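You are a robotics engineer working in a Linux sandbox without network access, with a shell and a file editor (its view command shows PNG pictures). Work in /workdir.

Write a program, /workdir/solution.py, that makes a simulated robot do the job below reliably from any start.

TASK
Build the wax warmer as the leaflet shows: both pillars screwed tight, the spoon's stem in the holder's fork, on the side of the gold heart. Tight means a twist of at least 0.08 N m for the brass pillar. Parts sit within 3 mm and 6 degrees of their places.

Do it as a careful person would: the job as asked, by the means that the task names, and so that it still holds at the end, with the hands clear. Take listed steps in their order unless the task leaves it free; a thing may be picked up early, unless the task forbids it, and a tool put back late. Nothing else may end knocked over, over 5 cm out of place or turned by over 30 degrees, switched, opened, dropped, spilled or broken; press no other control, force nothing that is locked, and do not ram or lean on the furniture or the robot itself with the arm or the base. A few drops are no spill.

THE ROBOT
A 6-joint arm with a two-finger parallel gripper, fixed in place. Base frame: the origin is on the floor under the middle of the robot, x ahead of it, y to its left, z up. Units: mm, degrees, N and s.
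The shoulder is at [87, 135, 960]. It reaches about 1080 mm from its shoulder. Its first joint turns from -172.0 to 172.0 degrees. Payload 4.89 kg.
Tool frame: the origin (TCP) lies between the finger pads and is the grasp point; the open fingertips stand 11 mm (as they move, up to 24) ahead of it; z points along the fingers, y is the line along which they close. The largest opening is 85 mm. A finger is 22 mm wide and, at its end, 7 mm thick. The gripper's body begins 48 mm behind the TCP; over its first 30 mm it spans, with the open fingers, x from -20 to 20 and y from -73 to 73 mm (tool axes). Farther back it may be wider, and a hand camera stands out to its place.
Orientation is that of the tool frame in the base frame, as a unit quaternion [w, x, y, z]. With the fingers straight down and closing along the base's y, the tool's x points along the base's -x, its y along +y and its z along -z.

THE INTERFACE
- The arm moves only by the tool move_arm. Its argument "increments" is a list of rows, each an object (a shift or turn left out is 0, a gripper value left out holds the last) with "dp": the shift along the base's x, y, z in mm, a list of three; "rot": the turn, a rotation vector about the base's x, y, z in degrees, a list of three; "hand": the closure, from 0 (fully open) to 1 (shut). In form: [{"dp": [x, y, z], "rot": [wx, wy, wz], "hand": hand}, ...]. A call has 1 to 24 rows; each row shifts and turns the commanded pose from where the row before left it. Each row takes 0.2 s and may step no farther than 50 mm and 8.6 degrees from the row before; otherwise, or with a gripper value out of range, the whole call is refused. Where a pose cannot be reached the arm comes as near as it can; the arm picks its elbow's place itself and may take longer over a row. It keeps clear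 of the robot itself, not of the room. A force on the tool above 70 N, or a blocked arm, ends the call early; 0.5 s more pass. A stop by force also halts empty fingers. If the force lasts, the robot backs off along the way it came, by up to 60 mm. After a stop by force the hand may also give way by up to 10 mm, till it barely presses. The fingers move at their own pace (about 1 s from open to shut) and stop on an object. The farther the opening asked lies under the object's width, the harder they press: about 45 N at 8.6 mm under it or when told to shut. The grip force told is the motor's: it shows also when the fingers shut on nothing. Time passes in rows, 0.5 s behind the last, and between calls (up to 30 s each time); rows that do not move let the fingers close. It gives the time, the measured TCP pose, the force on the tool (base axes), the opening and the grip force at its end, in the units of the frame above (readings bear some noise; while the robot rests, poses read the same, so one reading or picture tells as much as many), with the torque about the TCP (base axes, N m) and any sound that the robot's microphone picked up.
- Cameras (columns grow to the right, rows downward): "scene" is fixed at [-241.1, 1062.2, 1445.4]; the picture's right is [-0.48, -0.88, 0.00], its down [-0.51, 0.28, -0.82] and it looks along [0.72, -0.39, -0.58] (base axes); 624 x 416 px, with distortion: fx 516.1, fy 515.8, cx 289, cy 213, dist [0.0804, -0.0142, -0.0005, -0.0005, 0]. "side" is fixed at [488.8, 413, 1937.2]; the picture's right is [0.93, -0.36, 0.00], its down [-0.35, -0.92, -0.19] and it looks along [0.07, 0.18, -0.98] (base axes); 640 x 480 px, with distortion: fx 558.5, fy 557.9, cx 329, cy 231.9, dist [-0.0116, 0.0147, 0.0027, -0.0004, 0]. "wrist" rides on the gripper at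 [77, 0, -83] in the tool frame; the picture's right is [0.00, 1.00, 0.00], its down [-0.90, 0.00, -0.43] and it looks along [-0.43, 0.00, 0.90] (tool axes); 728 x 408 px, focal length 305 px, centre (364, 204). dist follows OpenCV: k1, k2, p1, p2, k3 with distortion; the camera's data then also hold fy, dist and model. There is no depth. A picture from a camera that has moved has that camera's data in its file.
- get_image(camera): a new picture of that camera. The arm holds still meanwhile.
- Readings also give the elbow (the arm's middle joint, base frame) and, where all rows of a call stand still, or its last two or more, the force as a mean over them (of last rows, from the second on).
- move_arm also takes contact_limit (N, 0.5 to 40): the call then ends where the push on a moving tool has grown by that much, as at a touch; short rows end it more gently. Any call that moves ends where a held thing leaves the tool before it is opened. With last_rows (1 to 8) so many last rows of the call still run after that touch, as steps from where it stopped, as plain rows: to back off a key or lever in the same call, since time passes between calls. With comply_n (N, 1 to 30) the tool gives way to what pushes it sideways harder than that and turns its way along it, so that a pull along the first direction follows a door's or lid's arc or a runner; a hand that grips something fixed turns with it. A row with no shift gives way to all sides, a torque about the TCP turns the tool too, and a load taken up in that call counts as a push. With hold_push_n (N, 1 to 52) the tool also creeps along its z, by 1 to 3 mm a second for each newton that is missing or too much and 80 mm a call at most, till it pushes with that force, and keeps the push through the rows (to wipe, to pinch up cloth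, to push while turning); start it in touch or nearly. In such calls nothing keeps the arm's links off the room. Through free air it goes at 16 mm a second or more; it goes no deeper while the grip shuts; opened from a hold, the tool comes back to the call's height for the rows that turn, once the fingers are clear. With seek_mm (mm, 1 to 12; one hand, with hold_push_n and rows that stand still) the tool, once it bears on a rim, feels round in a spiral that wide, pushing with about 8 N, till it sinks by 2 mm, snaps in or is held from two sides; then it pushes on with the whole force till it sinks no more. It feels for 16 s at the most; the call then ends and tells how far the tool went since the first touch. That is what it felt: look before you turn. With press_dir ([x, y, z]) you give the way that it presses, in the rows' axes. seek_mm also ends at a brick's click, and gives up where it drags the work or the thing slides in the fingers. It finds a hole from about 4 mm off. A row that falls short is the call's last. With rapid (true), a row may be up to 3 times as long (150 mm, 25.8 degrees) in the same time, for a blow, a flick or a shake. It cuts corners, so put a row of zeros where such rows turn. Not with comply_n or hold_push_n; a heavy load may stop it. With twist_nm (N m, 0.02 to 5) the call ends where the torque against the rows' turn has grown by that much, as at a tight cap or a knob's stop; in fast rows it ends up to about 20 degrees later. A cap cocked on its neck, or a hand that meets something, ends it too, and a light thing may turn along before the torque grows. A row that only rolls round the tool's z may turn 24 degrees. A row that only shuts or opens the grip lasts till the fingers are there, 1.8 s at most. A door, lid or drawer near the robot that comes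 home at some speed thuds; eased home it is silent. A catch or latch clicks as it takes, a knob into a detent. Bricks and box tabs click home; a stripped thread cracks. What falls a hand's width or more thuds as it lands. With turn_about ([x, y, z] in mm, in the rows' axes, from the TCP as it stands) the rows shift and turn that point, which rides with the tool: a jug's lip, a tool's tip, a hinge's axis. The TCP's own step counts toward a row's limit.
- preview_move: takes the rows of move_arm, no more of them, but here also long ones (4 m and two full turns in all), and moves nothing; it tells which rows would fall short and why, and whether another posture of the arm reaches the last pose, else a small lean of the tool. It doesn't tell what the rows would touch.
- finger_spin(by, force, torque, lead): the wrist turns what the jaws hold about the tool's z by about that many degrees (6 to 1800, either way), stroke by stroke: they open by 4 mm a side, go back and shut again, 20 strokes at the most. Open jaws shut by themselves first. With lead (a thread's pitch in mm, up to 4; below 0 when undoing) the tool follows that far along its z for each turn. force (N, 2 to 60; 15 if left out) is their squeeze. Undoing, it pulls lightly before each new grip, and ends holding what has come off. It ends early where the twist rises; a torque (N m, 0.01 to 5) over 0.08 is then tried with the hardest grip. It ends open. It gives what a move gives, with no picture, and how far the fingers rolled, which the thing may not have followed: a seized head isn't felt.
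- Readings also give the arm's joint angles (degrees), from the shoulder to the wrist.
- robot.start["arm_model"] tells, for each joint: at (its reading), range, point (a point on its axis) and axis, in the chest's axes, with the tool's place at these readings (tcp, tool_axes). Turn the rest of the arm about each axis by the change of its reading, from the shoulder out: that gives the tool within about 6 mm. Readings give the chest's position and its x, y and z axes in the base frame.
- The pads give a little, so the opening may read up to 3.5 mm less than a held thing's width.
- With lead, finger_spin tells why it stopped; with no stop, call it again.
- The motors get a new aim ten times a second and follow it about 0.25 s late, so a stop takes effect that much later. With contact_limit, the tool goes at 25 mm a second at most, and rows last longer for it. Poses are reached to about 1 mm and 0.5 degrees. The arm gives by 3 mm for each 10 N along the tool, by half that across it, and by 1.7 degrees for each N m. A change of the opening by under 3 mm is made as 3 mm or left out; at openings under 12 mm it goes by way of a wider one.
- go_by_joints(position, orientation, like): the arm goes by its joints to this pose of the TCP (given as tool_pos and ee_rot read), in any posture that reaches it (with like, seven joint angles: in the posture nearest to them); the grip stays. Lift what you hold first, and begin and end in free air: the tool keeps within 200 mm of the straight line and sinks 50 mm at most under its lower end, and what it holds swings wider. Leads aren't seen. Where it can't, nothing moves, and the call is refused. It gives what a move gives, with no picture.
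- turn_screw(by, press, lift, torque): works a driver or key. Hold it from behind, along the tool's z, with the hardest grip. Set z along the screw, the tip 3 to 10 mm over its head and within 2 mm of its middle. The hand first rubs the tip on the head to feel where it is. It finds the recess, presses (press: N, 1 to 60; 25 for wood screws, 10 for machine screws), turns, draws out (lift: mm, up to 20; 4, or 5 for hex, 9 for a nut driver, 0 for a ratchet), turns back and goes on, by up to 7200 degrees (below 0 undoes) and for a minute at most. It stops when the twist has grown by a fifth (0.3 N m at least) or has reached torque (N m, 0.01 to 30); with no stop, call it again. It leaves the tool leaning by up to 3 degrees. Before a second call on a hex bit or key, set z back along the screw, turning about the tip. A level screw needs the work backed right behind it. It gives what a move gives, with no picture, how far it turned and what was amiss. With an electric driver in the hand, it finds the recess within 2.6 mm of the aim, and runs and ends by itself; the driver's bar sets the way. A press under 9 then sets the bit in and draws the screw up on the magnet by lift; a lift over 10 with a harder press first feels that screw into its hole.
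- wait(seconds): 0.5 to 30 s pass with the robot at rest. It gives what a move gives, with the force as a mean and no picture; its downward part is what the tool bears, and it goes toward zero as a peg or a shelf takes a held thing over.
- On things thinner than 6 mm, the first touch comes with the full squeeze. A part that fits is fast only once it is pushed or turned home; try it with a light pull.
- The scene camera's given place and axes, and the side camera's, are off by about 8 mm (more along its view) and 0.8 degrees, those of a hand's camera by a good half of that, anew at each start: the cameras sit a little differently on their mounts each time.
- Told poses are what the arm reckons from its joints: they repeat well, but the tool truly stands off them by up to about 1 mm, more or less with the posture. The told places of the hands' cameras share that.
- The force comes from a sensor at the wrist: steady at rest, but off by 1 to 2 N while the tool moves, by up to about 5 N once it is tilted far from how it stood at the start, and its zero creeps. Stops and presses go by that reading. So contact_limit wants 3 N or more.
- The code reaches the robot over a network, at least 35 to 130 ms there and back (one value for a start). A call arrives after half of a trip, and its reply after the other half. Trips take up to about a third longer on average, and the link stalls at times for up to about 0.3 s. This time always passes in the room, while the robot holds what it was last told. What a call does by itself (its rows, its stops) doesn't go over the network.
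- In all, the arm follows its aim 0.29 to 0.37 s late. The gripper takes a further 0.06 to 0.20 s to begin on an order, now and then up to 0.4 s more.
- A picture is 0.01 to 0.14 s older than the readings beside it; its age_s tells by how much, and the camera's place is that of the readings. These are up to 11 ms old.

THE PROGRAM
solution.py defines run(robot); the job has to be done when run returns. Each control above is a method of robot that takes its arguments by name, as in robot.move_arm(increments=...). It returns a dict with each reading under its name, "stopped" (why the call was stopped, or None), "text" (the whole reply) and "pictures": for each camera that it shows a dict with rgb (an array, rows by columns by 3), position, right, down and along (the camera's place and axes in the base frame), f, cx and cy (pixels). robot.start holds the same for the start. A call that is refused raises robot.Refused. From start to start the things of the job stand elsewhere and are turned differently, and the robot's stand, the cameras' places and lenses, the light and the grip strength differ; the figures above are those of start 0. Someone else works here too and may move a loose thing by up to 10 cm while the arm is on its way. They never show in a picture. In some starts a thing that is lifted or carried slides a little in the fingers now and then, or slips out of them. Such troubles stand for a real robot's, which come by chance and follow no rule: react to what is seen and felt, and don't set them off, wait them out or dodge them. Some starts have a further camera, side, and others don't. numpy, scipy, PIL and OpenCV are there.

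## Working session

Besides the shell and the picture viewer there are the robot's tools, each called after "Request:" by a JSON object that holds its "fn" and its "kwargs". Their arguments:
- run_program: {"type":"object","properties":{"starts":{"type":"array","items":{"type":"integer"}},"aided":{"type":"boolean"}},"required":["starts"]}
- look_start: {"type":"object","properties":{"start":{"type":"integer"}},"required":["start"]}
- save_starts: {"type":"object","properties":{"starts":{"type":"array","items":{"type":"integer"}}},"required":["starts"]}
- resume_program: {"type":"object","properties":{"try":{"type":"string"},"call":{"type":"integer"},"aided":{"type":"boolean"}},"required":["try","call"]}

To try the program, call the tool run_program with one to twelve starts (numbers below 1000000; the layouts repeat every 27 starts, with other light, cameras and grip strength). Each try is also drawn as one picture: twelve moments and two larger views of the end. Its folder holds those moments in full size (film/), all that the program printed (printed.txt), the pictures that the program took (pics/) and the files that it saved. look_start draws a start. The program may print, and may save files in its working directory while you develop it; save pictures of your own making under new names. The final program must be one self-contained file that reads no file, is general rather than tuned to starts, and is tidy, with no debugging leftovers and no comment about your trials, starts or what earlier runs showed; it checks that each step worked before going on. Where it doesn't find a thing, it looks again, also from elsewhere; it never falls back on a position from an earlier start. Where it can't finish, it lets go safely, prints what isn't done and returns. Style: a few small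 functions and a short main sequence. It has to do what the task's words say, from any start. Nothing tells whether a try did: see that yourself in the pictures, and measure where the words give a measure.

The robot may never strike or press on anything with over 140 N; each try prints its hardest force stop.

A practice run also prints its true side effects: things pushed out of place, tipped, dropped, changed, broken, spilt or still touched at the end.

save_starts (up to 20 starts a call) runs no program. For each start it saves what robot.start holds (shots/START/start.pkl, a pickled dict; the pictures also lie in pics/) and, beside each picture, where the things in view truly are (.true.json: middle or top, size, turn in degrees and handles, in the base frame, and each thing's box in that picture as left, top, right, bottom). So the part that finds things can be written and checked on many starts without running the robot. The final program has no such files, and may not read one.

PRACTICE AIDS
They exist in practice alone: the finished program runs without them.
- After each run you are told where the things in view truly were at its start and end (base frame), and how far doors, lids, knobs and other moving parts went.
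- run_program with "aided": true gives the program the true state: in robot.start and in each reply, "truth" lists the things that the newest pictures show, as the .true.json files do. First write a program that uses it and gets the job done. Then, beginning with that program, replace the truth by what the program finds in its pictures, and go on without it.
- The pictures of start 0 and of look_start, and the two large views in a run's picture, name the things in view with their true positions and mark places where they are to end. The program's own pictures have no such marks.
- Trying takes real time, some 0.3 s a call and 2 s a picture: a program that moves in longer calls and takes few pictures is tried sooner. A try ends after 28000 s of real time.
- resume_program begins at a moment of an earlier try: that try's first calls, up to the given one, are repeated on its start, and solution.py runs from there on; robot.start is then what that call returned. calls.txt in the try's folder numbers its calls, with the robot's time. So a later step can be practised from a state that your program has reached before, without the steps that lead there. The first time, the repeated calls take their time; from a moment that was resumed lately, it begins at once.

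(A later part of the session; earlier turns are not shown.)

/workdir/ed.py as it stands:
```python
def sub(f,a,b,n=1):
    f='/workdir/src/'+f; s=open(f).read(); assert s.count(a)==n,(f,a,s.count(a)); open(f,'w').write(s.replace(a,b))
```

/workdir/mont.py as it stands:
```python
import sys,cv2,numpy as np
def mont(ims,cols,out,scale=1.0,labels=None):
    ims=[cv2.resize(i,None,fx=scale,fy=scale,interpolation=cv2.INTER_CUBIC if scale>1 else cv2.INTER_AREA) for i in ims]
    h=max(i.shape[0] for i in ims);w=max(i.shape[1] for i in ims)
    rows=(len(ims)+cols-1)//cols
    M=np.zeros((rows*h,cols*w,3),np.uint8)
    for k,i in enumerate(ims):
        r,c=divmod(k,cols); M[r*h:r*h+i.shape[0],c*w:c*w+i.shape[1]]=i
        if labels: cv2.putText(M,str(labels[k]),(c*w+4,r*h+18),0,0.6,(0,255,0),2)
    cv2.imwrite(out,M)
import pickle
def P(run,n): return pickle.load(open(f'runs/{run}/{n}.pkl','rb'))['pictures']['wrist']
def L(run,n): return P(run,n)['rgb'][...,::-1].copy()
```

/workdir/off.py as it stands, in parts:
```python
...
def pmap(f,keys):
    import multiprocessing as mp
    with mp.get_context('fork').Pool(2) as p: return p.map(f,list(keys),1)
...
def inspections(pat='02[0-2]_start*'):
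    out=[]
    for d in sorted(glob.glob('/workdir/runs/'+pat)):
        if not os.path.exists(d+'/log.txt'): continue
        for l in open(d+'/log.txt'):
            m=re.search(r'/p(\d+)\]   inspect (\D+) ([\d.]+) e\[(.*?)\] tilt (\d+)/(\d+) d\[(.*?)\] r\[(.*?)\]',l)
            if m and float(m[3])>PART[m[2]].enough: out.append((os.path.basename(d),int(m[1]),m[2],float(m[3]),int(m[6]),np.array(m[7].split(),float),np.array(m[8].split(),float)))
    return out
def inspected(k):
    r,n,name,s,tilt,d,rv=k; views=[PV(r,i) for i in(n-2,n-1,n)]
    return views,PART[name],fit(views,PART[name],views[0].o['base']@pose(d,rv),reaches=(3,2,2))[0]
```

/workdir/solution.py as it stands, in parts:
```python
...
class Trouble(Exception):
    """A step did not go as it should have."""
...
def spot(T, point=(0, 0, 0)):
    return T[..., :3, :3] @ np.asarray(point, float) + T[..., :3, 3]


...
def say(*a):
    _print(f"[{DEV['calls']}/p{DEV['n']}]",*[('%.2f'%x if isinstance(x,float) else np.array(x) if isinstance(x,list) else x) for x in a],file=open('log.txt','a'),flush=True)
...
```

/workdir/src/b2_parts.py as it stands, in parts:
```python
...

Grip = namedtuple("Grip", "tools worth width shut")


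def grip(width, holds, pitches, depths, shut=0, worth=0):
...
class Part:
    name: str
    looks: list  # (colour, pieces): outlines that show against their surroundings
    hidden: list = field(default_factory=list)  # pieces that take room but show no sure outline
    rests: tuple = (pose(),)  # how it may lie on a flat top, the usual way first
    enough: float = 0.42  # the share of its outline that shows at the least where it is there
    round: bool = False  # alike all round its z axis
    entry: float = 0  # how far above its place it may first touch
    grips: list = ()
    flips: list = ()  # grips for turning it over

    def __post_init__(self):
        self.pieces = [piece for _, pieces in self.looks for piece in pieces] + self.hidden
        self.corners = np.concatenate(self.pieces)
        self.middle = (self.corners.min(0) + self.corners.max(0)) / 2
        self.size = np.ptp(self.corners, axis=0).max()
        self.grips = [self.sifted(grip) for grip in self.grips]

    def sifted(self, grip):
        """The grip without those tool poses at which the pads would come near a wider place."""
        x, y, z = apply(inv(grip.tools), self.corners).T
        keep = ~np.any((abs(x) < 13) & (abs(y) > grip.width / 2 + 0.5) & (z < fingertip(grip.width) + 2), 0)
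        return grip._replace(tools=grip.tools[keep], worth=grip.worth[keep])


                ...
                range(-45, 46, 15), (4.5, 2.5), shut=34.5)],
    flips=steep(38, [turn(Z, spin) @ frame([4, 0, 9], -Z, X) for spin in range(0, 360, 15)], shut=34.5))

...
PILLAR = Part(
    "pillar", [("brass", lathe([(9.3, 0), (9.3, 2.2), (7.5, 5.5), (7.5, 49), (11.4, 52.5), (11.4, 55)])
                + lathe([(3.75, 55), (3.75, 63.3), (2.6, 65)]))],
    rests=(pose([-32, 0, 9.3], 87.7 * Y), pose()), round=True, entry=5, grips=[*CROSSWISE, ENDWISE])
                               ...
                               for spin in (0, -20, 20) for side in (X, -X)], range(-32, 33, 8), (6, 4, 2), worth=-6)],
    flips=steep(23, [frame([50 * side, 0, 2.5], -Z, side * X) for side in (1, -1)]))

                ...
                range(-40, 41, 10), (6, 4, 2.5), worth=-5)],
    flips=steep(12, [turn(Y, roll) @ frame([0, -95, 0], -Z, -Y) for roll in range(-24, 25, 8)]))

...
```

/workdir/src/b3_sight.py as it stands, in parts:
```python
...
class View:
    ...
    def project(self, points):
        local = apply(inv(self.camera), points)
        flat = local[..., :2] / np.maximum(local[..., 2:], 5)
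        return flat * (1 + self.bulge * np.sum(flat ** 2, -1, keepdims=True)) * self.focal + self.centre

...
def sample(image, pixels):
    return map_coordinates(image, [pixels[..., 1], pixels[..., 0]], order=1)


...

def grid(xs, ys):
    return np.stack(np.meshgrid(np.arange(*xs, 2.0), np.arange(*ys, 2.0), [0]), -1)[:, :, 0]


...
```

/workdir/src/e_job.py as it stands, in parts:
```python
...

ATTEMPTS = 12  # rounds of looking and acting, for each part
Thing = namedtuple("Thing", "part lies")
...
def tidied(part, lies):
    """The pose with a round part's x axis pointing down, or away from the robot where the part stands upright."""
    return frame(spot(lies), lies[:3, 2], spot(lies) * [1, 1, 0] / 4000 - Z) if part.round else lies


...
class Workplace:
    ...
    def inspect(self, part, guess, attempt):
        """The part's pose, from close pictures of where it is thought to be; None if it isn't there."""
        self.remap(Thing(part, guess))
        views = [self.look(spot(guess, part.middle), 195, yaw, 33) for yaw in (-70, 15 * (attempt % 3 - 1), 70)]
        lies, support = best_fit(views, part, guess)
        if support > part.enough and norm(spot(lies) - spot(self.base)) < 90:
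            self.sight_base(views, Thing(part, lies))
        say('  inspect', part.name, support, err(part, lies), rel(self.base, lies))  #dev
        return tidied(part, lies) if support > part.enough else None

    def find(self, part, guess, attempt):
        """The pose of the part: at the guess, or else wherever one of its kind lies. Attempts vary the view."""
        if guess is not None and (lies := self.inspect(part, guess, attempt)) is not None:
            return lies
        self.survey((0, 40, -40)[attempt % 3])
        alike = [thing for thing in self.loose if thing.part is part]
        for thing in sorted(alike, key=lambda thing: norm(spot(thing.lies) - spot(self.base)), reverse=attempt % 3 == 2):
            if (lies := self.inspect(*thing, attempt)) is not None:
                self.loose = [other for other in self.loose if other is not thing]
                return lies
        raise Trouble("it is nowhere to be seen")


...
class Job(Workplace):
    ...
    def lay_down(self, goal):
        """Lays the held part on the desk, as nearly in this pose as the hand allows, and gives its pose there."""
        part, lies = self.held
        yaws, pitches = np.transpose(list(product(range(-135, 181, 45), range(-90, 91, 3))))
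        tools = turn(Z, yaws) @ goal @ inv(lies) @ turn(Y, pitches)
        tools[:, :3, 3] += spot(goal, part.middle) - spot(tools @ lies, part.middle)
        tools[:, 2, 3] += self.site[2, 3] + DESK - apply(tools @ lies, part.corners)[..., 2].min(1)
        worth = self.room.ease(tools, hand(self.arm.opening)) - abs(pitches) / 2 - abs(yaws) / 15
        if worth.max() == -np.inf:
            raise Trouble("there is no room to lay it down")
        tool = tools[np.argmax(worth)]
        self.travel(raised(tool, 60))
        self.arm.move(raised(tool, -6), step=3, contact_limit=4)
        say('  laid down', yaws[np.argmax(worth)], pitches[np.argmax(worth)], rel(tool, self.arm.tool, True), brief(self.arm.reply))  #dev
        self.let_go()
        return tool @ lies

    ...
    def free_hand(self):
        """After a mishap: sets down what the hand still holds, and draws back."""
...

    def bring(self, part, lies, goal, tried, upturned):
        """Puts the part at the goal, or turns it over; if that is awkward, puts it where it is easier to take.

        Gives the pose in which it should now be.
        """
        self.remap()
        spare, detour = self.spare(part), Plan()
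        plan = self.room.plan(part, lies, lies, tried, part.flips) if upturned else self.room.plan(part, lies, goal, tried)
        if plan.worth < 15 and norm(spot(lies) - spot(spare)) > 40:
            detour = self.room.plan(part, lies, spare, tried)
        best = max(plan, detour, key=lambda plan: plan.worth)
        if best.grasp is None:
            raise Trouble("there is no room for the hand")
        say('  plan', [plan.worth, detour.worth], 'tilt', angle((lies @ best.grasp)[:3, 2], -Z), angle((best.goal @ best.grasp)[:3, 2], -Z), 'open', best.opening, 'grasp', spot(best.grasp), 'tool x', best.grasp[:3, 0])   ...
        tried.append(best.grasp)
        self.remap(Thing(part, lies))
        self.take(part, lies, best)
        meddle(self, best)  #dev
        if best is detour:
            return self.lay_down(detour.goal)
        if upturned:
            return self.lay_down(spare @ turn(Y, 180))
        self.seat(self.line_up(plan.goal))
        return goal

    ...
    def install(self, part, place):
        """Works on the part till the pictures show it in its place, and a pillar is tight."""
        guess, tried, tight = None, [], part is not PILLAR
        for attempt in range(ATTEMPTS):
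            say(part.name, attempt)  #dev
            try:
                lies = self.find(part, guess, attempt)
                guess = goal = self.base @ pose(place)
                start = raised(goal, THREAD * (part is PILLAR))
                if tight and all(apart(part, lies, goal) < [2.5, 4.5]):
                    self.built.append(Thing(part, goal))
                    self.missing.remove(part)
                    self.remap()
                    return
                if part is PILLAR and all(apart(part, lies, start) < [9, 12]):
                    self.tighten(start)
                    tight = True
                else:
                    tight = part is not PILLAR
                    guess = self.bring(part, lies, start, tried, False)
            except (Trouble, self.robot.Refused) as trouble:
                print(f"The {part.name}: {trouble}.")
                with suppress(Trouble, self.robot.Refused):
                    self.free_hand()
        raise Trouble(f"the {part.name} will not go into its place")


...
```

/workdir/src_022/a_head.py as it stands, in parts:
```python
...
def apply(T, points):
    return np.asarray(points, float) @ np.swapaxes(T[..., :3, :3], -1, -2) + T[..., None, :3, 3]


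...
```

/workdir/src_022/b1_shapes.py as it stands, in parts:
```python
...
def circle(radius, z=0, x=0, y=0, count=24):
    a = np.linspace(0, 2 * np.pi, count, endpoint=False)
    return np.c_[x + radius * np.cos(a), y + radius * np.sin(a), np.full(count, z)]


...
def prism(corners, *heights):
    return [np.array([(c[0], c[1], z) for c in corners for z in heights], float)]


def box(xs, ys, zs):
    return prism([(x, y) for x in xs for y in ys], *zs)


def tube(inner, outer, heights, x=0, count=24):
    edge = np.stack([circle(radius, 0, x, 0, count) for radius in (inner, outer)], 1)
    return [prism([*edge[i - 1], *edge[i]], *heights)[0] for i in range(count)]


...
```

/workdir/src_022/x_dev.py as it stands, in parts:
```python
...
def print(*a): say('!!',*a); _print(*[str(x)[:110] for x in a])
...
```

View /workdir/v/a.png

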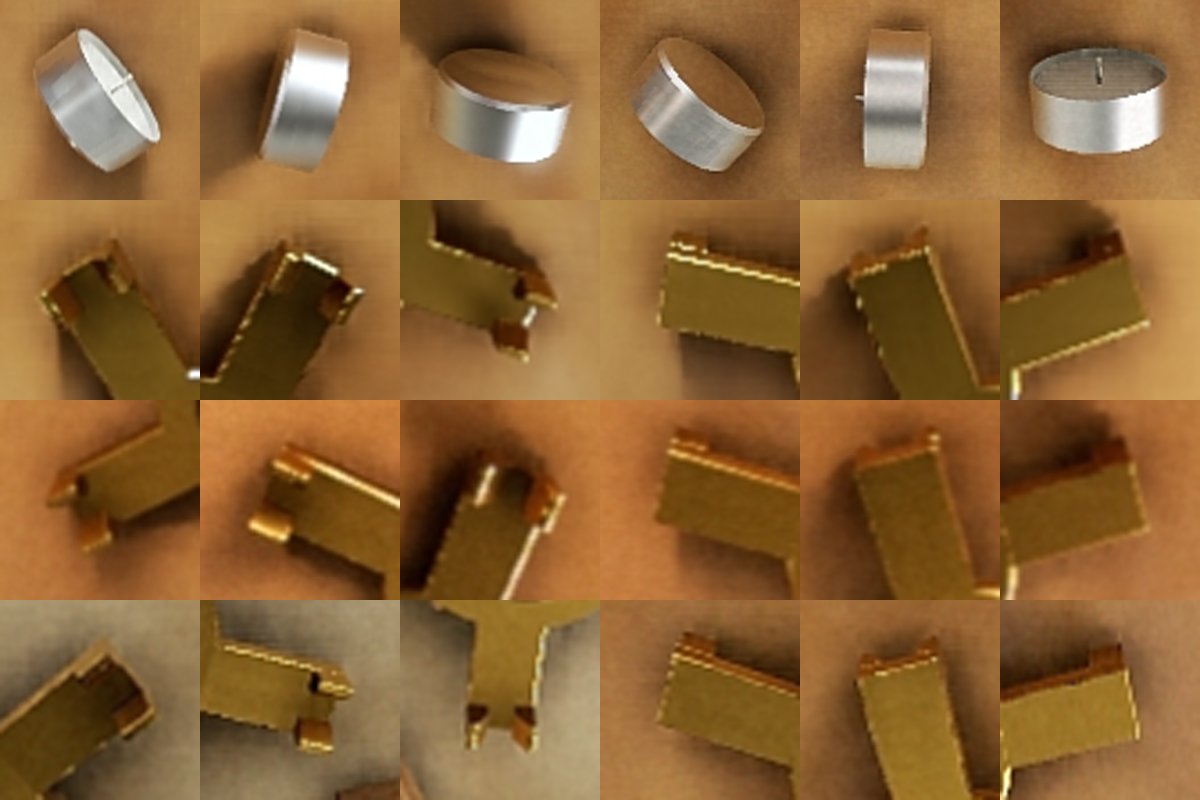

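```bash
cd /workdir; cat > t23.py <<'E'
from off import *
def cloud(*a): return np.array(list(product(*a)),float)
A=np.arange
H1=cloud((-3.5,-2,2,3.5),(-43.5,-42,-40.5),[5]); H2=cloud((-4,-3,3,4),(-44,-43,-42,-41),[5]);H3=cloud((-3,-1.5,1.5,3),(-43,-41.5,-40),[5])
W=cloud(A(-2,2.1,.5),A(-2,2.1,.5),(16,18,20)); W2=cloud(A(-1.5,1.6,.5),A(-1.5,1.6,.5),(16,17,18,19,20,21))
CUES={'spoon':[('wine',circle(6,-1.5),circle(18.5)),('wine',circle(9,-1.5),circle(19)),('dark',circle(6,-1.5),circle(18.5))],
 'holder':[(c,H,H+[0,11,0]) for c in('red','wine') for H in(H1,H2,H3)],
 'tea light':[('dark',W,circle(9,16,count=72)),('dark',W2,circle(9,16,count=72)),('dark',W2,circle(7,16,count=72)),('dark',W,circle(12,16,count=72))]}
def f(k):
    if k[2]=='pillar' or 70<k[4]<120 or (k[0].startswith(('024','025')) and k[3]<.6): return None
    views,part,T=inspected(k); out=[]
    for c,a,b in CUES[k[2]]:
        sh=lambda P,st:np.array([st(sample(v.shades[c],v.project(apply(T,P)))) for v in views])
        out+=[(sh(a,np.max)-sh(b,np.max)).mean(),(sh(a,np.max)-sh(b,np.median)).mean()]
    return k[:5],out
res=[x for x in pmap(f,inspections('02[0-9]_start*')) if x and x[0][:2] not in(('025_start7',101),)]
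for name in CUES:
    U=np.array([o for k,o in res if k[2]==name and k[4]<90]); I=np.array([o for k,o in res if k[2]==name and k[4]>90]); print(name,len(U),len(I))
    for i in range(U.shape[1]): print('  ',i//2,'max-max' if i%2==0 else 'max-med','up',np.array2string(np.sort(U[:,i])[[0,1,2,5,len(U)//2]],precision=3),'inv',np.array2string(np.sort(I[:,i])[[0,-2,-1]],precision=3))
    print([k for k,o in sorted(res,key=lambda x:x[1][1]) if k[2]==name and k[4]<90][:3])
E
python3 t23.py
```

```text
spoon 58 6
   0 max-max up [0.369 0.54  0.551 0.565 0.643] inv [-0.105 -0.023 -0.015]
   0 max-med up [0.547 0.596 0.596 0.614 0.705] inv [0.009 0.034 0.045]
   1 max-max up [0.456 0.558 0.588 0.617 0.708] inv [-0.048  0.038  0.052]
   1 max-med up [0.629 0.652 0.66  0.7   0.777] inv [0.084 0.105 0.157]
   2 max-max up [0.177 0.178 0.185 0.21  0.272] inv [-0.085 -0.023 -0.015]
   2 max-med up [0.269 0.276 0.278 0.313 0.341] inv [-0.01   0.038  0.051]
[('022_start5', 269, 'spoon', 0.75, 49), ('021_start21', 95, 'spoon', 0.91, 9), ('025_start12', 89, 'spoon', 0.92, 9)]
holder 71 4
   0 max-max up [0.028 0.031 0.051 0.087 0.288] inv [-0.007  0.006  0.01 ]
   0 max-med up [0.05  0.064 0.066 0.122 0.312] inv [0.024 0.038 0.04 ]
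   1 max-max up [0.029 0.05  0.07  0.122 0.369] inv [0.001 0.021 0.025]
   1 max-med up [0.077 0.078 0.097 0.148 0.388] inv [0.022 0.058 0.058]
   2 max-max up [0.005 0.024 0.034 0.053 0.218] inv [-0.017  0.004  0.022]
   2 max-med up [0.025 0.036 0.054 0.071 0.239] inv [0.021 0.022 0.051]
   3 max-max up [0.052 0.093 0.106 0.133 0.289] inv [0.007 0.009 0.011]
   3 max-med up [0.058 0.113 0.123 0.143 0.301] inv [0.016 0.023 0.027]
   4 max-max up [0.069 0.074 0.111 0.16  0.347] inv [0.008 0.017 0.03 ]
   4 max-med up [0.077 0.106 0.136 0.171 0.363] inv [0.015 0.034 0.045]
   5 max-max up [0.03  0.088 0.094 0.108 0.245] inv [0.004 0.005 0.014]
   5 max-med up [0.039 0.103 0.113 0.117 0.252] inv [0.014 0.021 0.028]
[('022_start5', 157, 'holder', 0.69, 0), ('021_start16', 78, 'holder', 0.72, 7), ('022_start5', 207, 'holder', 0.56, 12)]
tea light 55 5
   0 max-max up [0.01  0.017 0.018 0.025 0.058] inv [-0.018 -0.004 -0.003]
   0 max-med up [0.026 0.027 0.029 0.04  0.07 ] inv [0.003 0.007 0.01 ]
   1 max-max up [0.009 0.017 0.018 0.025 0.057] inv [-0.02  -0.004 -0.003]
   1 max-med up [0.026 0.027 0.029 0.04  0.07 ] inv [0.003 0.007 0.008]
   2 max-max up [0.011 0.019 0.02  0.029 0.06 ] inv [-0.015 -0.004 -0.003]
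   2 max-med up [0.026 0.028 0.029 0.04  0.07 ] inv [0.003 0.006 0.008]
   3 max-max up [-0.002  0.002  0.005  0.011  0.043] inv [-0.021 -0.004 -0.003]
   3 max-med up [0.017 0.023 0.023 0.035 0.065] inv [0.003 0.008 0.01 ]
[('022_start5', 36, 'tea light', 0.97, 12), ('021_start24', 15, 'tea light', 0.98, 0), ('021_start24', 20, 'tea light', 0.95, 0)]
```

```bash
cd /workdir; python3 - <<'E'
from ed import sub
sub('b1_shapes.py','''def tube(''','''def cloud(xs, ys, zs):
    return np.array(list(product(xs, ys, zs)), float)


def tube(''')
sub('b1_shapes.py','''    return prism([(x, y) for x in xs for y in ys], *zs)''','''    return [cloud(xs, ys, zs)]''')
sub('b2_parts.py','''Grip = namedtuple("Grip", "tools worth width shut")
''','''Grip = namedtuple("Grip", "tools worth width shut")
Mark = namedtuple("Mark", "colour points around least")  # where a colour stands out, and by how much at the least
''')
sub('b2_parts.py','''    flips: list = ()  # grips for turning it over
''','''    flips: list = ()  # grips for turning it over
    mark: Mark = None  # what only its upper side shows
''')
sub('b2_parts.py','''for spin in range(0, 360, 15)], shut=34.5))''','''for spin in range(0, 360, 15)], shut=34.5),
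    mark=Mark("dark", cloud(*[np.linspace(-1.5, 1.5, 7)] * 2, range(16, 22)), circle(7, 16, count=72), 0.004))  # wick''')
sub('b2_parts.py','''for side in (1, -1)]))''','''for side in (1, -1)]),
    mark=Mark("wine", *(cloud((-3.5, -2, 2, 3.5), y + np.linspace(-1.5, 1.5, 3), [5]) for y in (-42, -31)), 0.03))  # fork''')
sub('b2_parts.py','''for roll in range(-24, 25, 8)]))''','''for roll in range(-24, 25, 8)]),
    mark=Mark("wine", circle(6, -1.5), circle(18.5), 0.18))  # wax''')
sub('b3_sight.py','''def grid(''','''def upside_down(views, part, lies):
    """Whether the part, whose outline fits this pose, lacks the mark of its upper side."""
    if part.mark is None:
        return False
    shades = [[sample(view.shades[part.mark.colour], view.project(apply(lies, points))).max()
               for points in (part.mark.points, part.mark.around)] for view in views]
    say('  mark', np.subtract(*np.mean(shades, 0)) * 100)  #dev
    return np.subtract(*np.mean(shades, 0)) < part.mark.least


def grid(''')
sub('e_job.py','''"""The part's pose, from close pictures of where it is thought to be; None if it isn't there."""''','''"""From close pictures at the guess: the part's pose and whether it is upside down; None if it isn't there."""''')
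sub('e_job.py','''return tidied(part, lies) if support > part.enough else None''','''return (tidied(part, lies), upside_down(views, part, lies)) if support > part.enough else None''')
sub('e_job.py','''        """The pose of the part: at the guess, or else wherever one of its kind lies. Attempts vary the view."""
        if guess is not None and (lies := self.inspect(part, guess, attempt)) is not None:
            return lies
''','''        """Inspects the part: at the guess, or else wherever one of its kind lies. Attempts vary the view."""
        if guess is not None and (seen := self.inspect(part, guess, attempt)):
            return seen
''')
sub('e_job.py','''            if (lies := self.inspect(*thing, attempt)) is not None:
                self.loose = [other for other in self.loose if other is not thing]
                return lies''','''            if seen := self.inspect(*thing, attempt):
                self.loose = [other for other in self.loose if other is not thing]
                return seen''')
sub('e_job.py','''        tools[:, :3, 3] += spot(goal, part.middle) - spot(tools @ lies, part.middle)
''','''        topple = -0.7 * abs(pitches)[:, None] * tools[:, :3, 2]  # set down on its edge, it falls towards the hand
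        tools[:, :3, 3] += spot(goal, part.middle) - spot(tools @ lies, part.middle) - topple
''')
sub('e_job.py','''guess, tried, tight = None, [], part is not PILLAR''','''guess, tried, tight, mishap = None, [], part is not PILLAR, False''')
sub('e_job.py','''                lies = self.find(part, guess, attempt)
''','''                lies, upturned = self.find(part, guess, attempt)
                upturned = upturned and (mishap or attempt > 1)
''')
sub('e_job.py','''if tight and all(apart''','''if tight and not upturned and all(apart''')
sub('e_job.py','tried, False)','tried, upturned)')
sub('e_job.py','''                print(f"The {part.name}: {trouble}.")
''','''                print(f"The {part.name}: {trouble}.")
                mishap = True
''')
sub('e_job.py','ATTEMPTS = 12','ATTEMPTS = 15')
E
cat > flip_test.txt <<'E'

_install=Job.install
def install(job,part,place):
    if part is not PILLAR:
        for attempt in range(5):
            try:
                lies,up=job.find(part,None,0)
                if up: break
                job.bring(part,lies,lies,[],True)
            except Trouble as t:
                print('setup',part.name,t)
                with suppress(Trouble): job.free_hand()
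        find=job.find
        def once(*a): job.find=find; raise Trouble('test')
        job.find=once
    _install(job,part,place)
Job.install=install
E
./build.sh; cat flip_test.txt >> solution.py
```

```text
1012 solution.py
```

Request:
{"fn": "run_program", "kwargs": {"starts": [4,7,11], "aided": true}}

```text
start 4: the program ran to its end; ended at 1950 s after 1271 calls; force stops 0; side effects: none; picture: runs/026_start4/film.png
truly, at the start (base frame, mm): tea light middle [345.0, 694.0, 767.0], turned 131.0 degrees; brass spoon holder middle [691.0, 444.0, 773.0], turned -45.0 degrees; copper melting spoon middle [759.0, 366.0, 773.0], turned -45.0 degrees; brass pillar middle [570.0, 687.0, 766.0], turned 17.0 degrees; brass pillar middle [325.0, 608.0, 760.0], turned -136.0 degrees; iron warmer base middle [562.0, 548.0, 772.0], turned -45.0 degrees; wax warmer board middle [562.0, 548.0, 762.0], turned -45.0 degrees
truly, at the end (base frame, mm): tea light middle [562.0, 549.0, 778.0], turned -29.0 degrees; brass spoon holder middle [560.0, 547.0, 836.0], turned -45.0 degrees; copper melting spoon middle [531.0, 517.0, 833.0], turned -45.0 degrees; brass pillar middle [597.0, 513.0, 808.0], turned -72.0 degrees; brass pillar middle [526.0, 584.0, 808.0], turned 86.0 degrees; iron warmer base middle [562.0, 548.0, 772.0], turned -45.0 degrees; wax warmer board middle [562.0, 548.0, 762.0], turned -45.0 degrees; glitter jar middle [829.0, 553.0, 806.0], turned -45.0 degrees; ink dauber middle [806.0, 638.0, 809.0], turned -45.0 degrees; desk middle drawer middle [510.0, 493.0, 641.0], slid to 0.0 (shut 0.0, open 330.0); memo block middle [734.0, 765.0, 780.0], turned -45.0 degrees; memo block middle [680.0, 819.0, 785.0], turned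 -45.0 degrees; note tray middle [707.0, 792.0, 777.0], turned -45.0 degrees; paint bottle middle [868.0, 701.0, 828.0], turned -45.0 degrees; paint bottle middle [914.0, 531.0, 828.0], turned -45.0 degrees; tool carousel turntable middle [891.0, 616.0, 800.0], turned to -0.0 degrees (shut 0.0, open 360.0)
truly, parts that move: desk middle drawer slides from 0 (shut) to 330 (open) mm: 0 at the start, 0 to 0 on the way, 0 at the end; tool carousel turntable turns from 0 (shut) to 360 (open) degrees: -0 at the start, -0 to -0 on the way, -0 at the end; desk top left drawer slides from 0 (shut) to 330 (open) mm: 0 at the start, 0 to 0 on the way, 0 at the end; desk bottom left drawer slides from 0 (shut) to 330 (open) mm: 0 at the start, 0 to 0 on the way, 0 at the end; desk top right drawer slides from 0 (shut) to 330 (open) mm: 0 at the start, 0 to 0 on the way, 0 at the end
setup tea light it is nowhere to be seen
setup tea light it is nowhere to be seen
The tea light: test.
The tea light: there is no room for the hand.
setup holder stopped in row 5: the held thing left the tool; the commanded pose is now the measured one
The holder: test.
The spoon: test.
The wax warmer is built.
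calls 1271 pics 244

start 7: the program ran to its end; ended at 1389 s after 958 calls; force stops 0; side effects: none; picture: runs/026_start7/film.png
truly, at the start (base frame, mm): tea light middle [480.0, 733.0, 767.0], turned -170.0 degrees; brass spoon holder middle [833.0, 444.0, 773.0], turned -45.0 degrees; copper melting spoon middle [893.0, 331.0, 764.0], turned 107.0 degrees; brass pillar middle [576.0, 744.0, 769.0], turned -57.0 degrees; brass pillar middle [496.0, 633.0, 768.0], turned -179.0 degrees
truly, at the end (base frame, mm): tea light middle [703.0, 549.0, 778.0], turned 123.0 degrees; brass spoon holder middle [702.0, 547.0, 836.0], turned -45.0 degrees; copper melting spoon middle [673.0, 517.0, 833.0], turned -45.0 degrees; brass pillar middle [668.0, 584.0, 808.0], turned 152.0 degrees; brass pillar middle [739.0, 513.0, 808.0], turned 156.0 degrees; iron warmer base middle [704.0, 548.0, 772.0], turned -45.0 degrees; wax warmer board middle [704.0, 548.0, 762.0], turned -45.0 degrees; glitter jar middle [970.0, 553.0, 806.0], turned -45.0 degrees; ink dauber middle [947.0, 638.0, 809.0], turned -45.0 degrees; desk middle drawer middle [652.0, 493.0, 641.0], slid to 0.0 (shut 0.0, open 330.0); memo block middle [876.0, 764.0, 780.0], turned -45.0 degrees; memo block middle [822.0, 819.0, 785.0], turned -45.0 degrees; note tray middle [849.0, 792.0, 777.0], turned -45.0 degrees; paint bottle middle [1010.0, 700.0, 828.0], turned -45.0 degrees; paint bottle middle [1055.0, 530.0, 828.0], turned -45.0 degrees; tool carousel turntable middle [1032.0, 615.0, 800.0], turned to -0.0 degrees (shut 0.0, open 360.0)
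truly, parts that move: desk middle drawer slides from 0 (shut) to 330 (open) mm: 0 at the start, 0 to 0 on the way, 0 at the end; tool carousel turntable turns from 0 (shut) to 360 (open) degrees: -0 at the start, -0 to -0 on the way, -0 at the end; desk top left drawer slides from 0 (shut) to 330 (open) mm: 0 at the start, 0 to 0 on the way, 0 at the end; desk bottom left drawer slides from 0 (shut) to 330 (open) mm: 0 at the start, 0 to 0 on the way, 0 at the end
The tea light: test.
The holder: test.
The spoon: test.
The wax warmer is built.
calls 958 pics 184

start 11: the program ran to its end; ended at 1069 s after 818 calls; force stops 0; side effects: none; picture: runs/026_start11/film.png
truly, at the start (base frame, mm): tea light middle [483.0, 569.0, 767.0], turned 15.0 degrees; brass spoon holder middle [649.0, 475.0, 771.0], turned 101.0 degrees; copper melting spoon middle [752.0, 404.0, 767.0], turned -54.0 degrees; brass pillar middle [422.0, 734.0, 769.0], turned 47.0 degrees; brass pillar middle [310.0, 641.0, 760.0], turned -128.0 degrees
truly, at the end (base frame, mm): tea light middle [485.0, 506.0, 769.0], turned 105.0 degrees; brass spoon holder middle [649.0, 475.0, 771.0], turned 101.0 degrees; copper melting spoon middle [752.0, 404.0, 767.0], turned -54.0 degrees; brass pillar middle [422.0, 734.0, 769.0], turned 47.0 degrees; brass pillar middle [310.0, 641.0, 760.0], turned -128.0 degrees; iron warmer base middle [562.0, 619.0, 772.0], turned -45.0 degrees; wax warmer board middle [562.0, 619.0, 762.0], turned -45.0 degrees; glitter jar middle [828.0, 624.0, 806.0], turned -45.0 degrees; ink dauber middle [806.0, 709.0, 809.0], turned -45.0 degrees
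truly, parts that move: tool carousel turntable turns from 0 (shut) to 360 (open) degrees: -0 at the start, -0 to -0 on the way, -0 at the end; desk top left drawer slides from 0 (shut) to 330 (open) mm: 0 at the start, 0 to 0 on the way, 0 at the end; desk top right drawer slides from 0 (shut) to 330 (open) mm: 0 at the start, 0 to 0 on the way, 0 at the end; task lamp head turns from 0 (shut) to 100 (open) degrees: 33 at the start, 33 to 33 on the way, 33 at the end
setup tea light it is nowhere to be seen
The tea light: test.
The tea light: it is nowhere to be seen.
The tea light: it is nowhere to be seen.
The tea light: there is no room for the hand.
The tea light: it is nowhere to be seen.
The tea light: it is nowhere to be seen.
The tea light: it is nowhere to be seen.
The tea light: it is nowhere to be seen.
The tea light: it is nowhere to be seen.
The tea light: there is no room for the hand.
The tea light: it is nowhere to be seen.
The tea light: it is nowhere to be seen.
The tea light: there is no room for the hand.
The tea light: it is nowhere to be seen.
Not done: tea light, pillar, pillar, holder, spoon (the tea light will not go into its place).
calls 818 pics 183
```

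```bash
cd /workdir
cat > ln.sh <<'E'
python3 sm.py $1 $2 "${3:-inspect|!!|plan|laid|mark}" | sed -E 's/ r\[[^]]*\]//; s/grasp.*//; s/opening: //; s/stopped in row.*//; s/^\[[0-9]+\///; s/ +/ /g' | cut -c1-100 | awk '/inspect/{printf "\n%s",$0;next}{sub(/^p[0-9]+\]/,"");printf " |%s",$0}' | cut -c1-210; echo
E
chmod +x ln.sh; ./ln.sh 026 4,7 | grep -v pillar; ./ln.sh 026 11 | head -5
```

```text
p20] inspect tea light 0.90 e[ 2. -0.4 0.3] tilt 3/0 d[-254.5 -50.1 -16.6] | mark 8.67517 | plan [85.94 -inf] tilt 46.96 46.96 open 49  | laid down 0 -78 d[ 0.1 -0.2 -0.4] 36.8 | CONTACT
p29] inspect tea light 0.24 e[139.3 220.4 86.9] tilt 68/90 d[-17.7 107.6 76.9] | !! setup tea light it is nowhere to be seen
p37] inspect tea light 0.85 e[0.9 0.5 1.1] tilt 90/90 d[ 39.3 -136.4 -5.8] | mark 1.8585086 | plan [87.83 -inf] tilt 40.19 40.19 open 49  | laid down 45 -72 d[ 0.5 -0. 0.2] 37.6 | CONTACT
p46] inspect tea light 0.13 e[185.1 187.7 67.7] tilt 53/90 d[-27.5 124.3 56. ] | !! setup tea light it is nowhere to be seen
p54] inspect tea light 0.60 e[ 1.1 6.4 -1.3] tilt 63/90 d[ -39.9 -126.4 -11.8] | mark -1.8552303 | !! The tea light: test.
p62] inspect tea light 0.61 e[ 0.7 12.9 0.3] tilt 82/90 d[ -45.7 -121.9 -7.7] | mark 0.11829138 | plan [89.6 -inf] tilt 32.58 32.58 open 49  | laid down 45 -72 d[-0. 1.3 6.7] 37.6 | CONTACT
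p66] inspect tea light 0.10 e[-3.5 -7.8 19.9] tilt 130/90 d[ -29. -151.4 18.1]
p74] inspect tea light 0.98 e[ -1.1 -39.9 -11.9] tilt 1/90 d[ -4.3 -166.4 -26.8] | mark -0.76601505 | plan [82.44 -inf] tilt 45.27 45.27 open 49  | laid down 0 -84 d[ 0.3 -0.1 -2.4] 36.8 | CONTACT
p78] inspect tea light 0.70 e[1.1 0. 3.5] tilt 89/90 d[ 26. -127.5 -3.6] | mark 2.3997545 | plan [ -inf 23.12] tilt 43.76 45.00 open 49  | laid down 0 0 d[-0.6 0.9 -1.1] 37.6 | CONTACT
p82] inspect tea light 0.97 e[ 0.4 0.4 -0.7] tilt 1/180 d[ -0.6 -177.9 -26.6] | mark -0.7529855 | plan [82.38 -inf] tilt 45.49 45.49 open 49  | laid down 0 -84 d[ 0.7 -0.4 -1.7] 37.2 | CONTACT
p86] inspect tea light 0.69 e[1.8 0.2 0.8] tilt 88/90 d[ 40.9 -135.4 -6.4] | mark 4.0458083 | plan [ -inf 23.07] tilt 44.14 45.00 open 49  | laid down 0 0 d[ 0.4 0.4 -1.3] 37.6 | CONTACT
p90] inspect tea light 0.98 e[ 0.3 -0. -0.2] tilt 1/180 d[ 1.7 -174.6 -26.1] | mark -0.66342354 | plan [82.38 -inf] tilt 45.50 45.50 open 49  | laid down 0 -66 d[ 0.5 -0.7 -0.7] 36.8 | CONTACT
p94] inspect tea light 1.00 e[ 0.3 -0.3 17.2] tilt 179/0 d[ 26.7 -188.2 7.3] | mark 4.119551 | !! The tea light: there is no room for the hand.
p97] inspect tea light 0.36 e[ 81.7 109.1 -0.6] tilt 8/90 d[ 2.5 -1.3 -15.5]
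p105] inspect tea light 1.00 e[ 0.2 -0.3 1.5] tilt 1/0 d[ 26.6 -188.4 -24.4] | mark 8.793629 | plan [29.42 -inf] tilt 0.82 0.00 open 49 
p110] inspect tea light 1.00 e[ 0.6 -0. 1.6] tilt 0/0 d[-0.3 0.2 -4.5] | mark 4.048276
p150] inspect holder 0.67 e[2.6 1.9 0.3] tilt 2/0 d[165.6 20.1 -8.4] | mark 35.53999 | plan [-inf 25.5] tilt 1.64 0.00 open 59  | laid down 0 0 d[-0.3 0.1 -0.5] 47.2 | CONTACT
p159] inspect holder 0.76 e[3.5 2. 1.3] tilt 0/0 d[ 0.1 -173.6 -24.4] | mark 26.144493 | plan [68.76 -inf] tilt 45.88 45.88 open 34  | !! setup holder the held thing left the tool
p168] inspect holder 0.73 e[3.2 1.5 1.1] tilt 0/0 d[ 1.7 -172.7 -24.6] | mark 25.453508 | plan [68.76 -inf] tilt 45.90 45.90 open 34  | laid down 0 -60 d[ 0.7 1. -6.7] 22.8 | 
p177] inspect holder 0.72 e[3.5 2.6 7.6] tilt 5/175 d[ -16.5 -170.1 -21. ] | mark 0.8751631 | !! The holder: test.
p185] inspect holder 0.71 e[3.6 2.7 7.2] tilt 5/175 d[ -16.5 -169.9 -21.4] | mark 0.7248223 | plan [73.18 -inf] tilt 46.15 46.15 open 34  | laid down 0 -60 d[-0.1 -0.4 -5.9] 22.8 | 
p189] inspect holder 0.18 e[-9.6 9.3 38.8] tilt 126/0 d[ -48.4 -177.3 22.7]
p197] inspect holder 0.75 e[3.6 1.4 1.5] tilt 0/0 d[ -29.1 -175.4 -24.2] | mark 24.197315 | plan [26.95 -inf] tilt 0.35 0.00 open 59 
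p202] inspect holder 0.66 e[2.6 1.5 0.2] tilt 1/0 d[ 0.2 0. 54.8] | mark 29.893267
p210] inspect spoon 0.83 e[0.2 0.1 1.7] tilt 1/0 d[268.1 54.7 2.5] | mark 63.474262 | plan [85.29 -inf] tilt 49.10 49.10 open 23  | laid down -45 -69 d[ 0.4 0.4 -4.5] 12.4 | 
p219] inspect spoon 0.64 e[-1.5 0.2 -9.8] tilt 11/175 d[ 36.9 -137.8 -28.7] | mark -15.324399 | !! The spoon: test.
p227] inspect spoon 0.63 e[-0.1 -0.3 -6.9] tilt 8/175 d[ 38.8 -137.6 -22.9] | mark -9.097934 | plan [86.4 -inf] tilt 45.42 45.42 open 23  | laid down -45 -69 d[ 0.7 0.4 -0.9] 12.4 | CONTACT
p231] inspect spoon 0.14 e[32.2 -1.6 57.5] tilt 105/175 d[ 22.7 -150.8 -2.7]
p239] inspect spoon 0.89 e[0.5 0.4 1.6] tilt 4/4 d[ 24.1 -140.2 -9.6] | mark 73.01437 | plan [30.23 -inf] tilt 4.30 0.00 open 23 
p244] inspect spoon 0.86 e[0.6 0.9 1. ] tilt 1/0 d[-0.1 0.9 62.4] | mark 65.21447 | !! The wax warmer is built.
p20] inspect tea light 0.88 e[ 0.1 -0.2 0.5] tilt 0/0 d[-289.2 -27.2 -15.7] | mark 3.2884598 | plan [85.1 -inf] tilt 49.70 49.70 open 49  | laid down 45 -69 d[0.2 0.1 0. ] 37.5 | CONTACT
p29] inspect tea light 0.61 e[ 1. 6.3 -2.7] tilt 64/90 d[ -36.5 -121.4 -12.4] | mark -3.2604575 | !! The tea light: test.
p37] inspect tea light 0.65 e[ 0.2 12.1 -0.3] tilt 82/90 d[ -42.3 -117.8 -7.5] | mark 2.7678728 | plan [ -inf 23.93] tilt 37.56 45.00 open 49  | laid down 0 0 d[-0.2 0.9 -0.8] 37.5 | CONTACT
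p41] inspect tea light 0.98 e[ 0.2 -0.7 0.5] tilt 1/0 d[ -1.1 -172.4 -24.6] | mark 6.2450767 | plan [29.42 -inf] tilt 1.08 0.00 open 49 
p46] inspect tea light 0.99 e[ 0.1 -0.9 0.2] tilt 1/0 d[-0.7 0.1 -4.7] | mark 3.842628
p90] inspect holder 0.66 e[ 1.5 0.2 -1.1] tilt 1/0 d[165.4 20.1 -8.9] | mark 30.514128 | plan [-inf 25.5] tilt 1.00 0.00 open 59  | laid down 0 0 d[ 1.4 0.8 -0.6] 47.3 | CONTACT
p99] inspect holder 0.73 e[2.9 0.3 0.3] tilt 0/0 d[ 0.9 -173.8 -24.5] | mark 31.4291 | plan [68.76 -inf] tilt 45.88 45.88 open 34  | laid down -45 -63 d[-0.8 0.1 -6.7] 22.7 | 
p108] inspect holder 0.75 e[ 4.1 -0.8 6.6] tilt 4/175 d[ 23.5 -198. -21.2] | mark 1.9991636 | !! The holder: test.
p116] inspect holder 0.76 e[ 4.3 -1.1 6.8] tilt 4/175 d[ 23.8 -198.2 -21. ] | mark 1.4256716 | plan [73.17 -inf] tilt 46.19 46.19 open 34  | laid down -45 -63 d[-0.3 0. -5.3] 22.7 | 
p120] inspect holder 0.23 e[-4.2 2.1 19.9] tilt 120/0 d[ 14. -203.8 4.1]
p128] inspect holder 0.75 e[ 2.6 -0.9 0.4] tilt 0/0 d[ 25.7 -203. -24.4] | mark 52.12151 | plan [26.95 -inf] tilt 0.26 0.00 open 59 
p133] inspect holder 0.70 e[1.2 1.3 0.1] tilt 0/0 d[-0.2 -0.5 55.4] | mark 30.885231
p141] inspect spoon 0.89 e[-0.6 -0.8 -0.1] tilt 6/7 d[267.7 -57.6 -1.7] | mark 65.613594 | plan [-inf 25.5] tilt 3.59 6.00 open 53  | laid down 0 0 d[-0.8 0.4 0. ] 42.0 | CONTACT
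p150] inspect spoon 0.87 e[ 0.1 -0.1 0.2] tilt 4/4 d[ -1. -132.9 -10.1] | mark 77.04634 | plan [78.15 -inf] tilt 46.28 46.28 open 23  | laid down 0 -75 d[ 0.6 0.1 -0.3] 12.3 | CONTACT
p159] inspect spoon 0.69 e[-1.2 -1.8 -7.6] tilt 4/175 d[ 0.8 -130.9 -22.5] | mark -7.5512886 | !! The spoon: test.
p167] inspect spoon 0.71 e[-0.9 -1.9 -7.9] tilt 6/175 d[ 0.7 -130.8 -23. ] | mark -5.088729 | plan [86.34 -inf] tilt 45.62 45.62 open 23  | laid down -45 -69 d[-0.3 0.1 2.2] 12.3 | CONTACT
p171] inspect spoon 0.27 e[32.2 6.9 36.2] tilt 117/175 d[ 8.9 -131.9 -20.9]
p179] inspect spoon 0.85 e[ 0.4 -1.3 0.4] tilt 4/4 d[ 21.1 -144.3 -10.1] | mark 74.04323 | plan [30.23 -inf] tilt 4.12 0.00 open 23 
p184] inspect spoon 0.84 e[ 0.1 -0.9 0.5] tilt 1/0 d[ 0.6 0.5 62.6] | mark 71.01181 | !! The wax warmer is built.


p20] inspect tea light 0.90 e[-0.7 -1.2 0.6] tilt 4/0 d[-20. -92. -16.3] | mark 10.510624 | plan [86.18 -inf] tilt 46.18 46.18 open 49  | laid down 0 -81 d[ 1. -0.8 0.6] 37.1 | CONTACT
p29] inspect tea light 0.30 e[132. 180. 97.5] tilt 68/0 d[-54.7 122.9 85.5] | !! setup tea light it is nowhere to be seen
p37] inspect tea light 0.87 e[163.2 -31.6 -7. ] tilt 11/90 d[163.7 -39. -21.8] | mark -7.1179986 | !! The tea light: test.
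p45] inspect tea light 0.47 e[-115.4 -165.5 -4.5] tilt 91/90 d[ 60.3 -324.1 -11.4] | !! The tea light: it is nowhere to be seen.
```

```bash
cd /workdir; ls; wc -l src/*.py; cat build.sh; cat src/a_head.py src/b1_shapes.py
```

```text
build.sh
cal.pkl
coarse.pkl
crop.py
cs.py
cues.pkl
ed.py
fine.pkl
flip_test.txt
ft.py
g1.py
g2.py
g3.py
g4.py
geo.py
gt.pkl
lib_explore.py
ln.sh
mont.py
off.py
pics
runs
shots
sm.py
solution.py
src
src_019
src_022
start0
t1.py
t10.py
t11.py
t12.py
t13.py
t14.py
t15.py
t16.py
t17.py
t18.py
t19.py
t2.py
t20.py
t21.py
t22.py
t23.py
t24.py
t25.py
t26.py
t3.py
t4.py
t5.out
t5.py
t6.py
t7.py
t8.py
t9.py
v
   61 src/a_head.py
   51 src/b1_shapes.py
  114 src/b2_parts.py
  188 src/b3_sight.py
  115 src/c_arm.py
   87 src/d_room.py
  340 src/e_job.py
   55 src/x_dev.py
 1011 total
#!/bin/bash
# ./build.sh [final]
cd /workdir
if [ "$1" = final ]; then cat src/[a-e]*.py | grep -v '#dev$' > solution.py; else cat src/[a-e]*.py > solution.py; echo >> solution.py; cat src/x_dev.py >> solution.py; fi
python3 -c "exec(open('solution.py').read())" && wc -l solution.py
from collections import namedtuple
from contextlib import suppress
from dataclasses import dataclass, field
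from itertools import chain, islice, product

import cv2
import numpy as np
from scipy.ndimage import gaussian_filter1d, map_coordinates, maximum_filter1d
from scipy.spatial import ConvexHull
from scipy.spatial.transform import Rotation

X, Y, Z = np.eye(3)


class Trouble(Exception):
    """A step did not go as it should have."""


# ---------------------------------------------------------------- poses (4 x 4, mm and degrees)

def pose(at=(0, 0, 0), turn=(0, 0, 0)):
    """The pose with this origin and rotation vector; both may be stacks."""
    turn = np.asarray(turn, float)
    T = np.tile(np.eye(4), turn.shape[:-1] + (1, 1))
    T[..., :3, :3] = Rotation.from_rotvec(turn, degrees=True).as_matrix()
    T[..., :3, 3] = at
    return T


def turn(axis, angle):
    return pose(turn=np.multiply.outer(angle, axis))


def turn_of(T):
    return Rotation.from_matrix(T[..., :3, :3]).as_rotvec(degrees=True)


def frame(at, z, x):
    """The pose whose z axis is z and whose x axis is nearest to x."""
    return pose(at, Rotation.align_vectors([z, x], [Z, X], [np.inf, 1])[0].as_rotvec(degrees=True))


def apply(T, points):
    return np.asarray(points, float) @ np.swapaxes(T[..., :3, :3], -1, -2) + T[..., None, :3, 3]


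def spot(T, point=(0, 0, 0)):
    return T[..., :3, :3] @ np.asarray(point, float) + T[..., :3, 3]


def raised(T, height):
    return pose(height * Z) @ T


def angle(a, b):
    return np.degrees(np.arccos(np.clip(np.sum(a * b, -1), -1, 1)))


inv, norm = np.linalg.inv, np.linalg.norm


# ---------------------------------------------------------------- shapes, as lists of convex pieces

def circle(radius, z=0, x=0, y=0, count=24):
    a = np.linspace(0, 2 * np.pi, count, endpoint=False)
    return np.c_[x + radius * np.cos(a), y + radius * np.sin(a), np.full(count, z)]


def lathe(profile, x=0, y=0):
    """A turned shape, from the (radius, z) points of its profile."""
    return [np.r_[circle(*low, x, y), circle(*high, x, y)] for low, high in zip(profile, profile[1:])]


def prism(corners, *heights):
    return [np.array([(c[0], c[1], z) for c in corners for z in heights], float)]


def box(xs, ys, zs):
    return [cloud(xs, ys, zs)]


def cloud(xs, ys, zs):
    return np.array(list(product(xs, ys, zs)), float)


def tube(inner, outer, heights, x=0, count=24):
    edge = np.stack([circle(radius, 0, x, 0, count) for radius in (inner, outer)], 1)
    return [prism([*edge[i - 1], *edge[i]], *heights)[0] for i in range(count)]


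def moved(T, pieces):
    return [apply(T, piece) for piece in pieces]


def paired(pieces):
    """The pieces, and the same turned half round z."""
    return pieces + moved(turn(Z, 180), pieces)


def fingertip(opening):
    """How far the fingertips stand ahead of the TCP."""
    return np.sqrt(57.15 ** 2 - (opening / 2 - 5.5) ** 2) - 32.9


def fingers(opening):
    """Pads, their backs and the linkage, in the tool frame."""
    y, z = opening / 2, fingertip(opening)
    knuckles = [(x, *yz) for x in (-19, 19) for yz in ((y + 3, z - 42), (y + 22, z - 40), (73, -62), (10, -70))]
    return paired(box((-11, 11), (y, y + 7), (z - 38, z)) + box((-11, 11), (y, y + 13.5), (z - 42, z - 7))
                  + [np.array(knuckles)])
```

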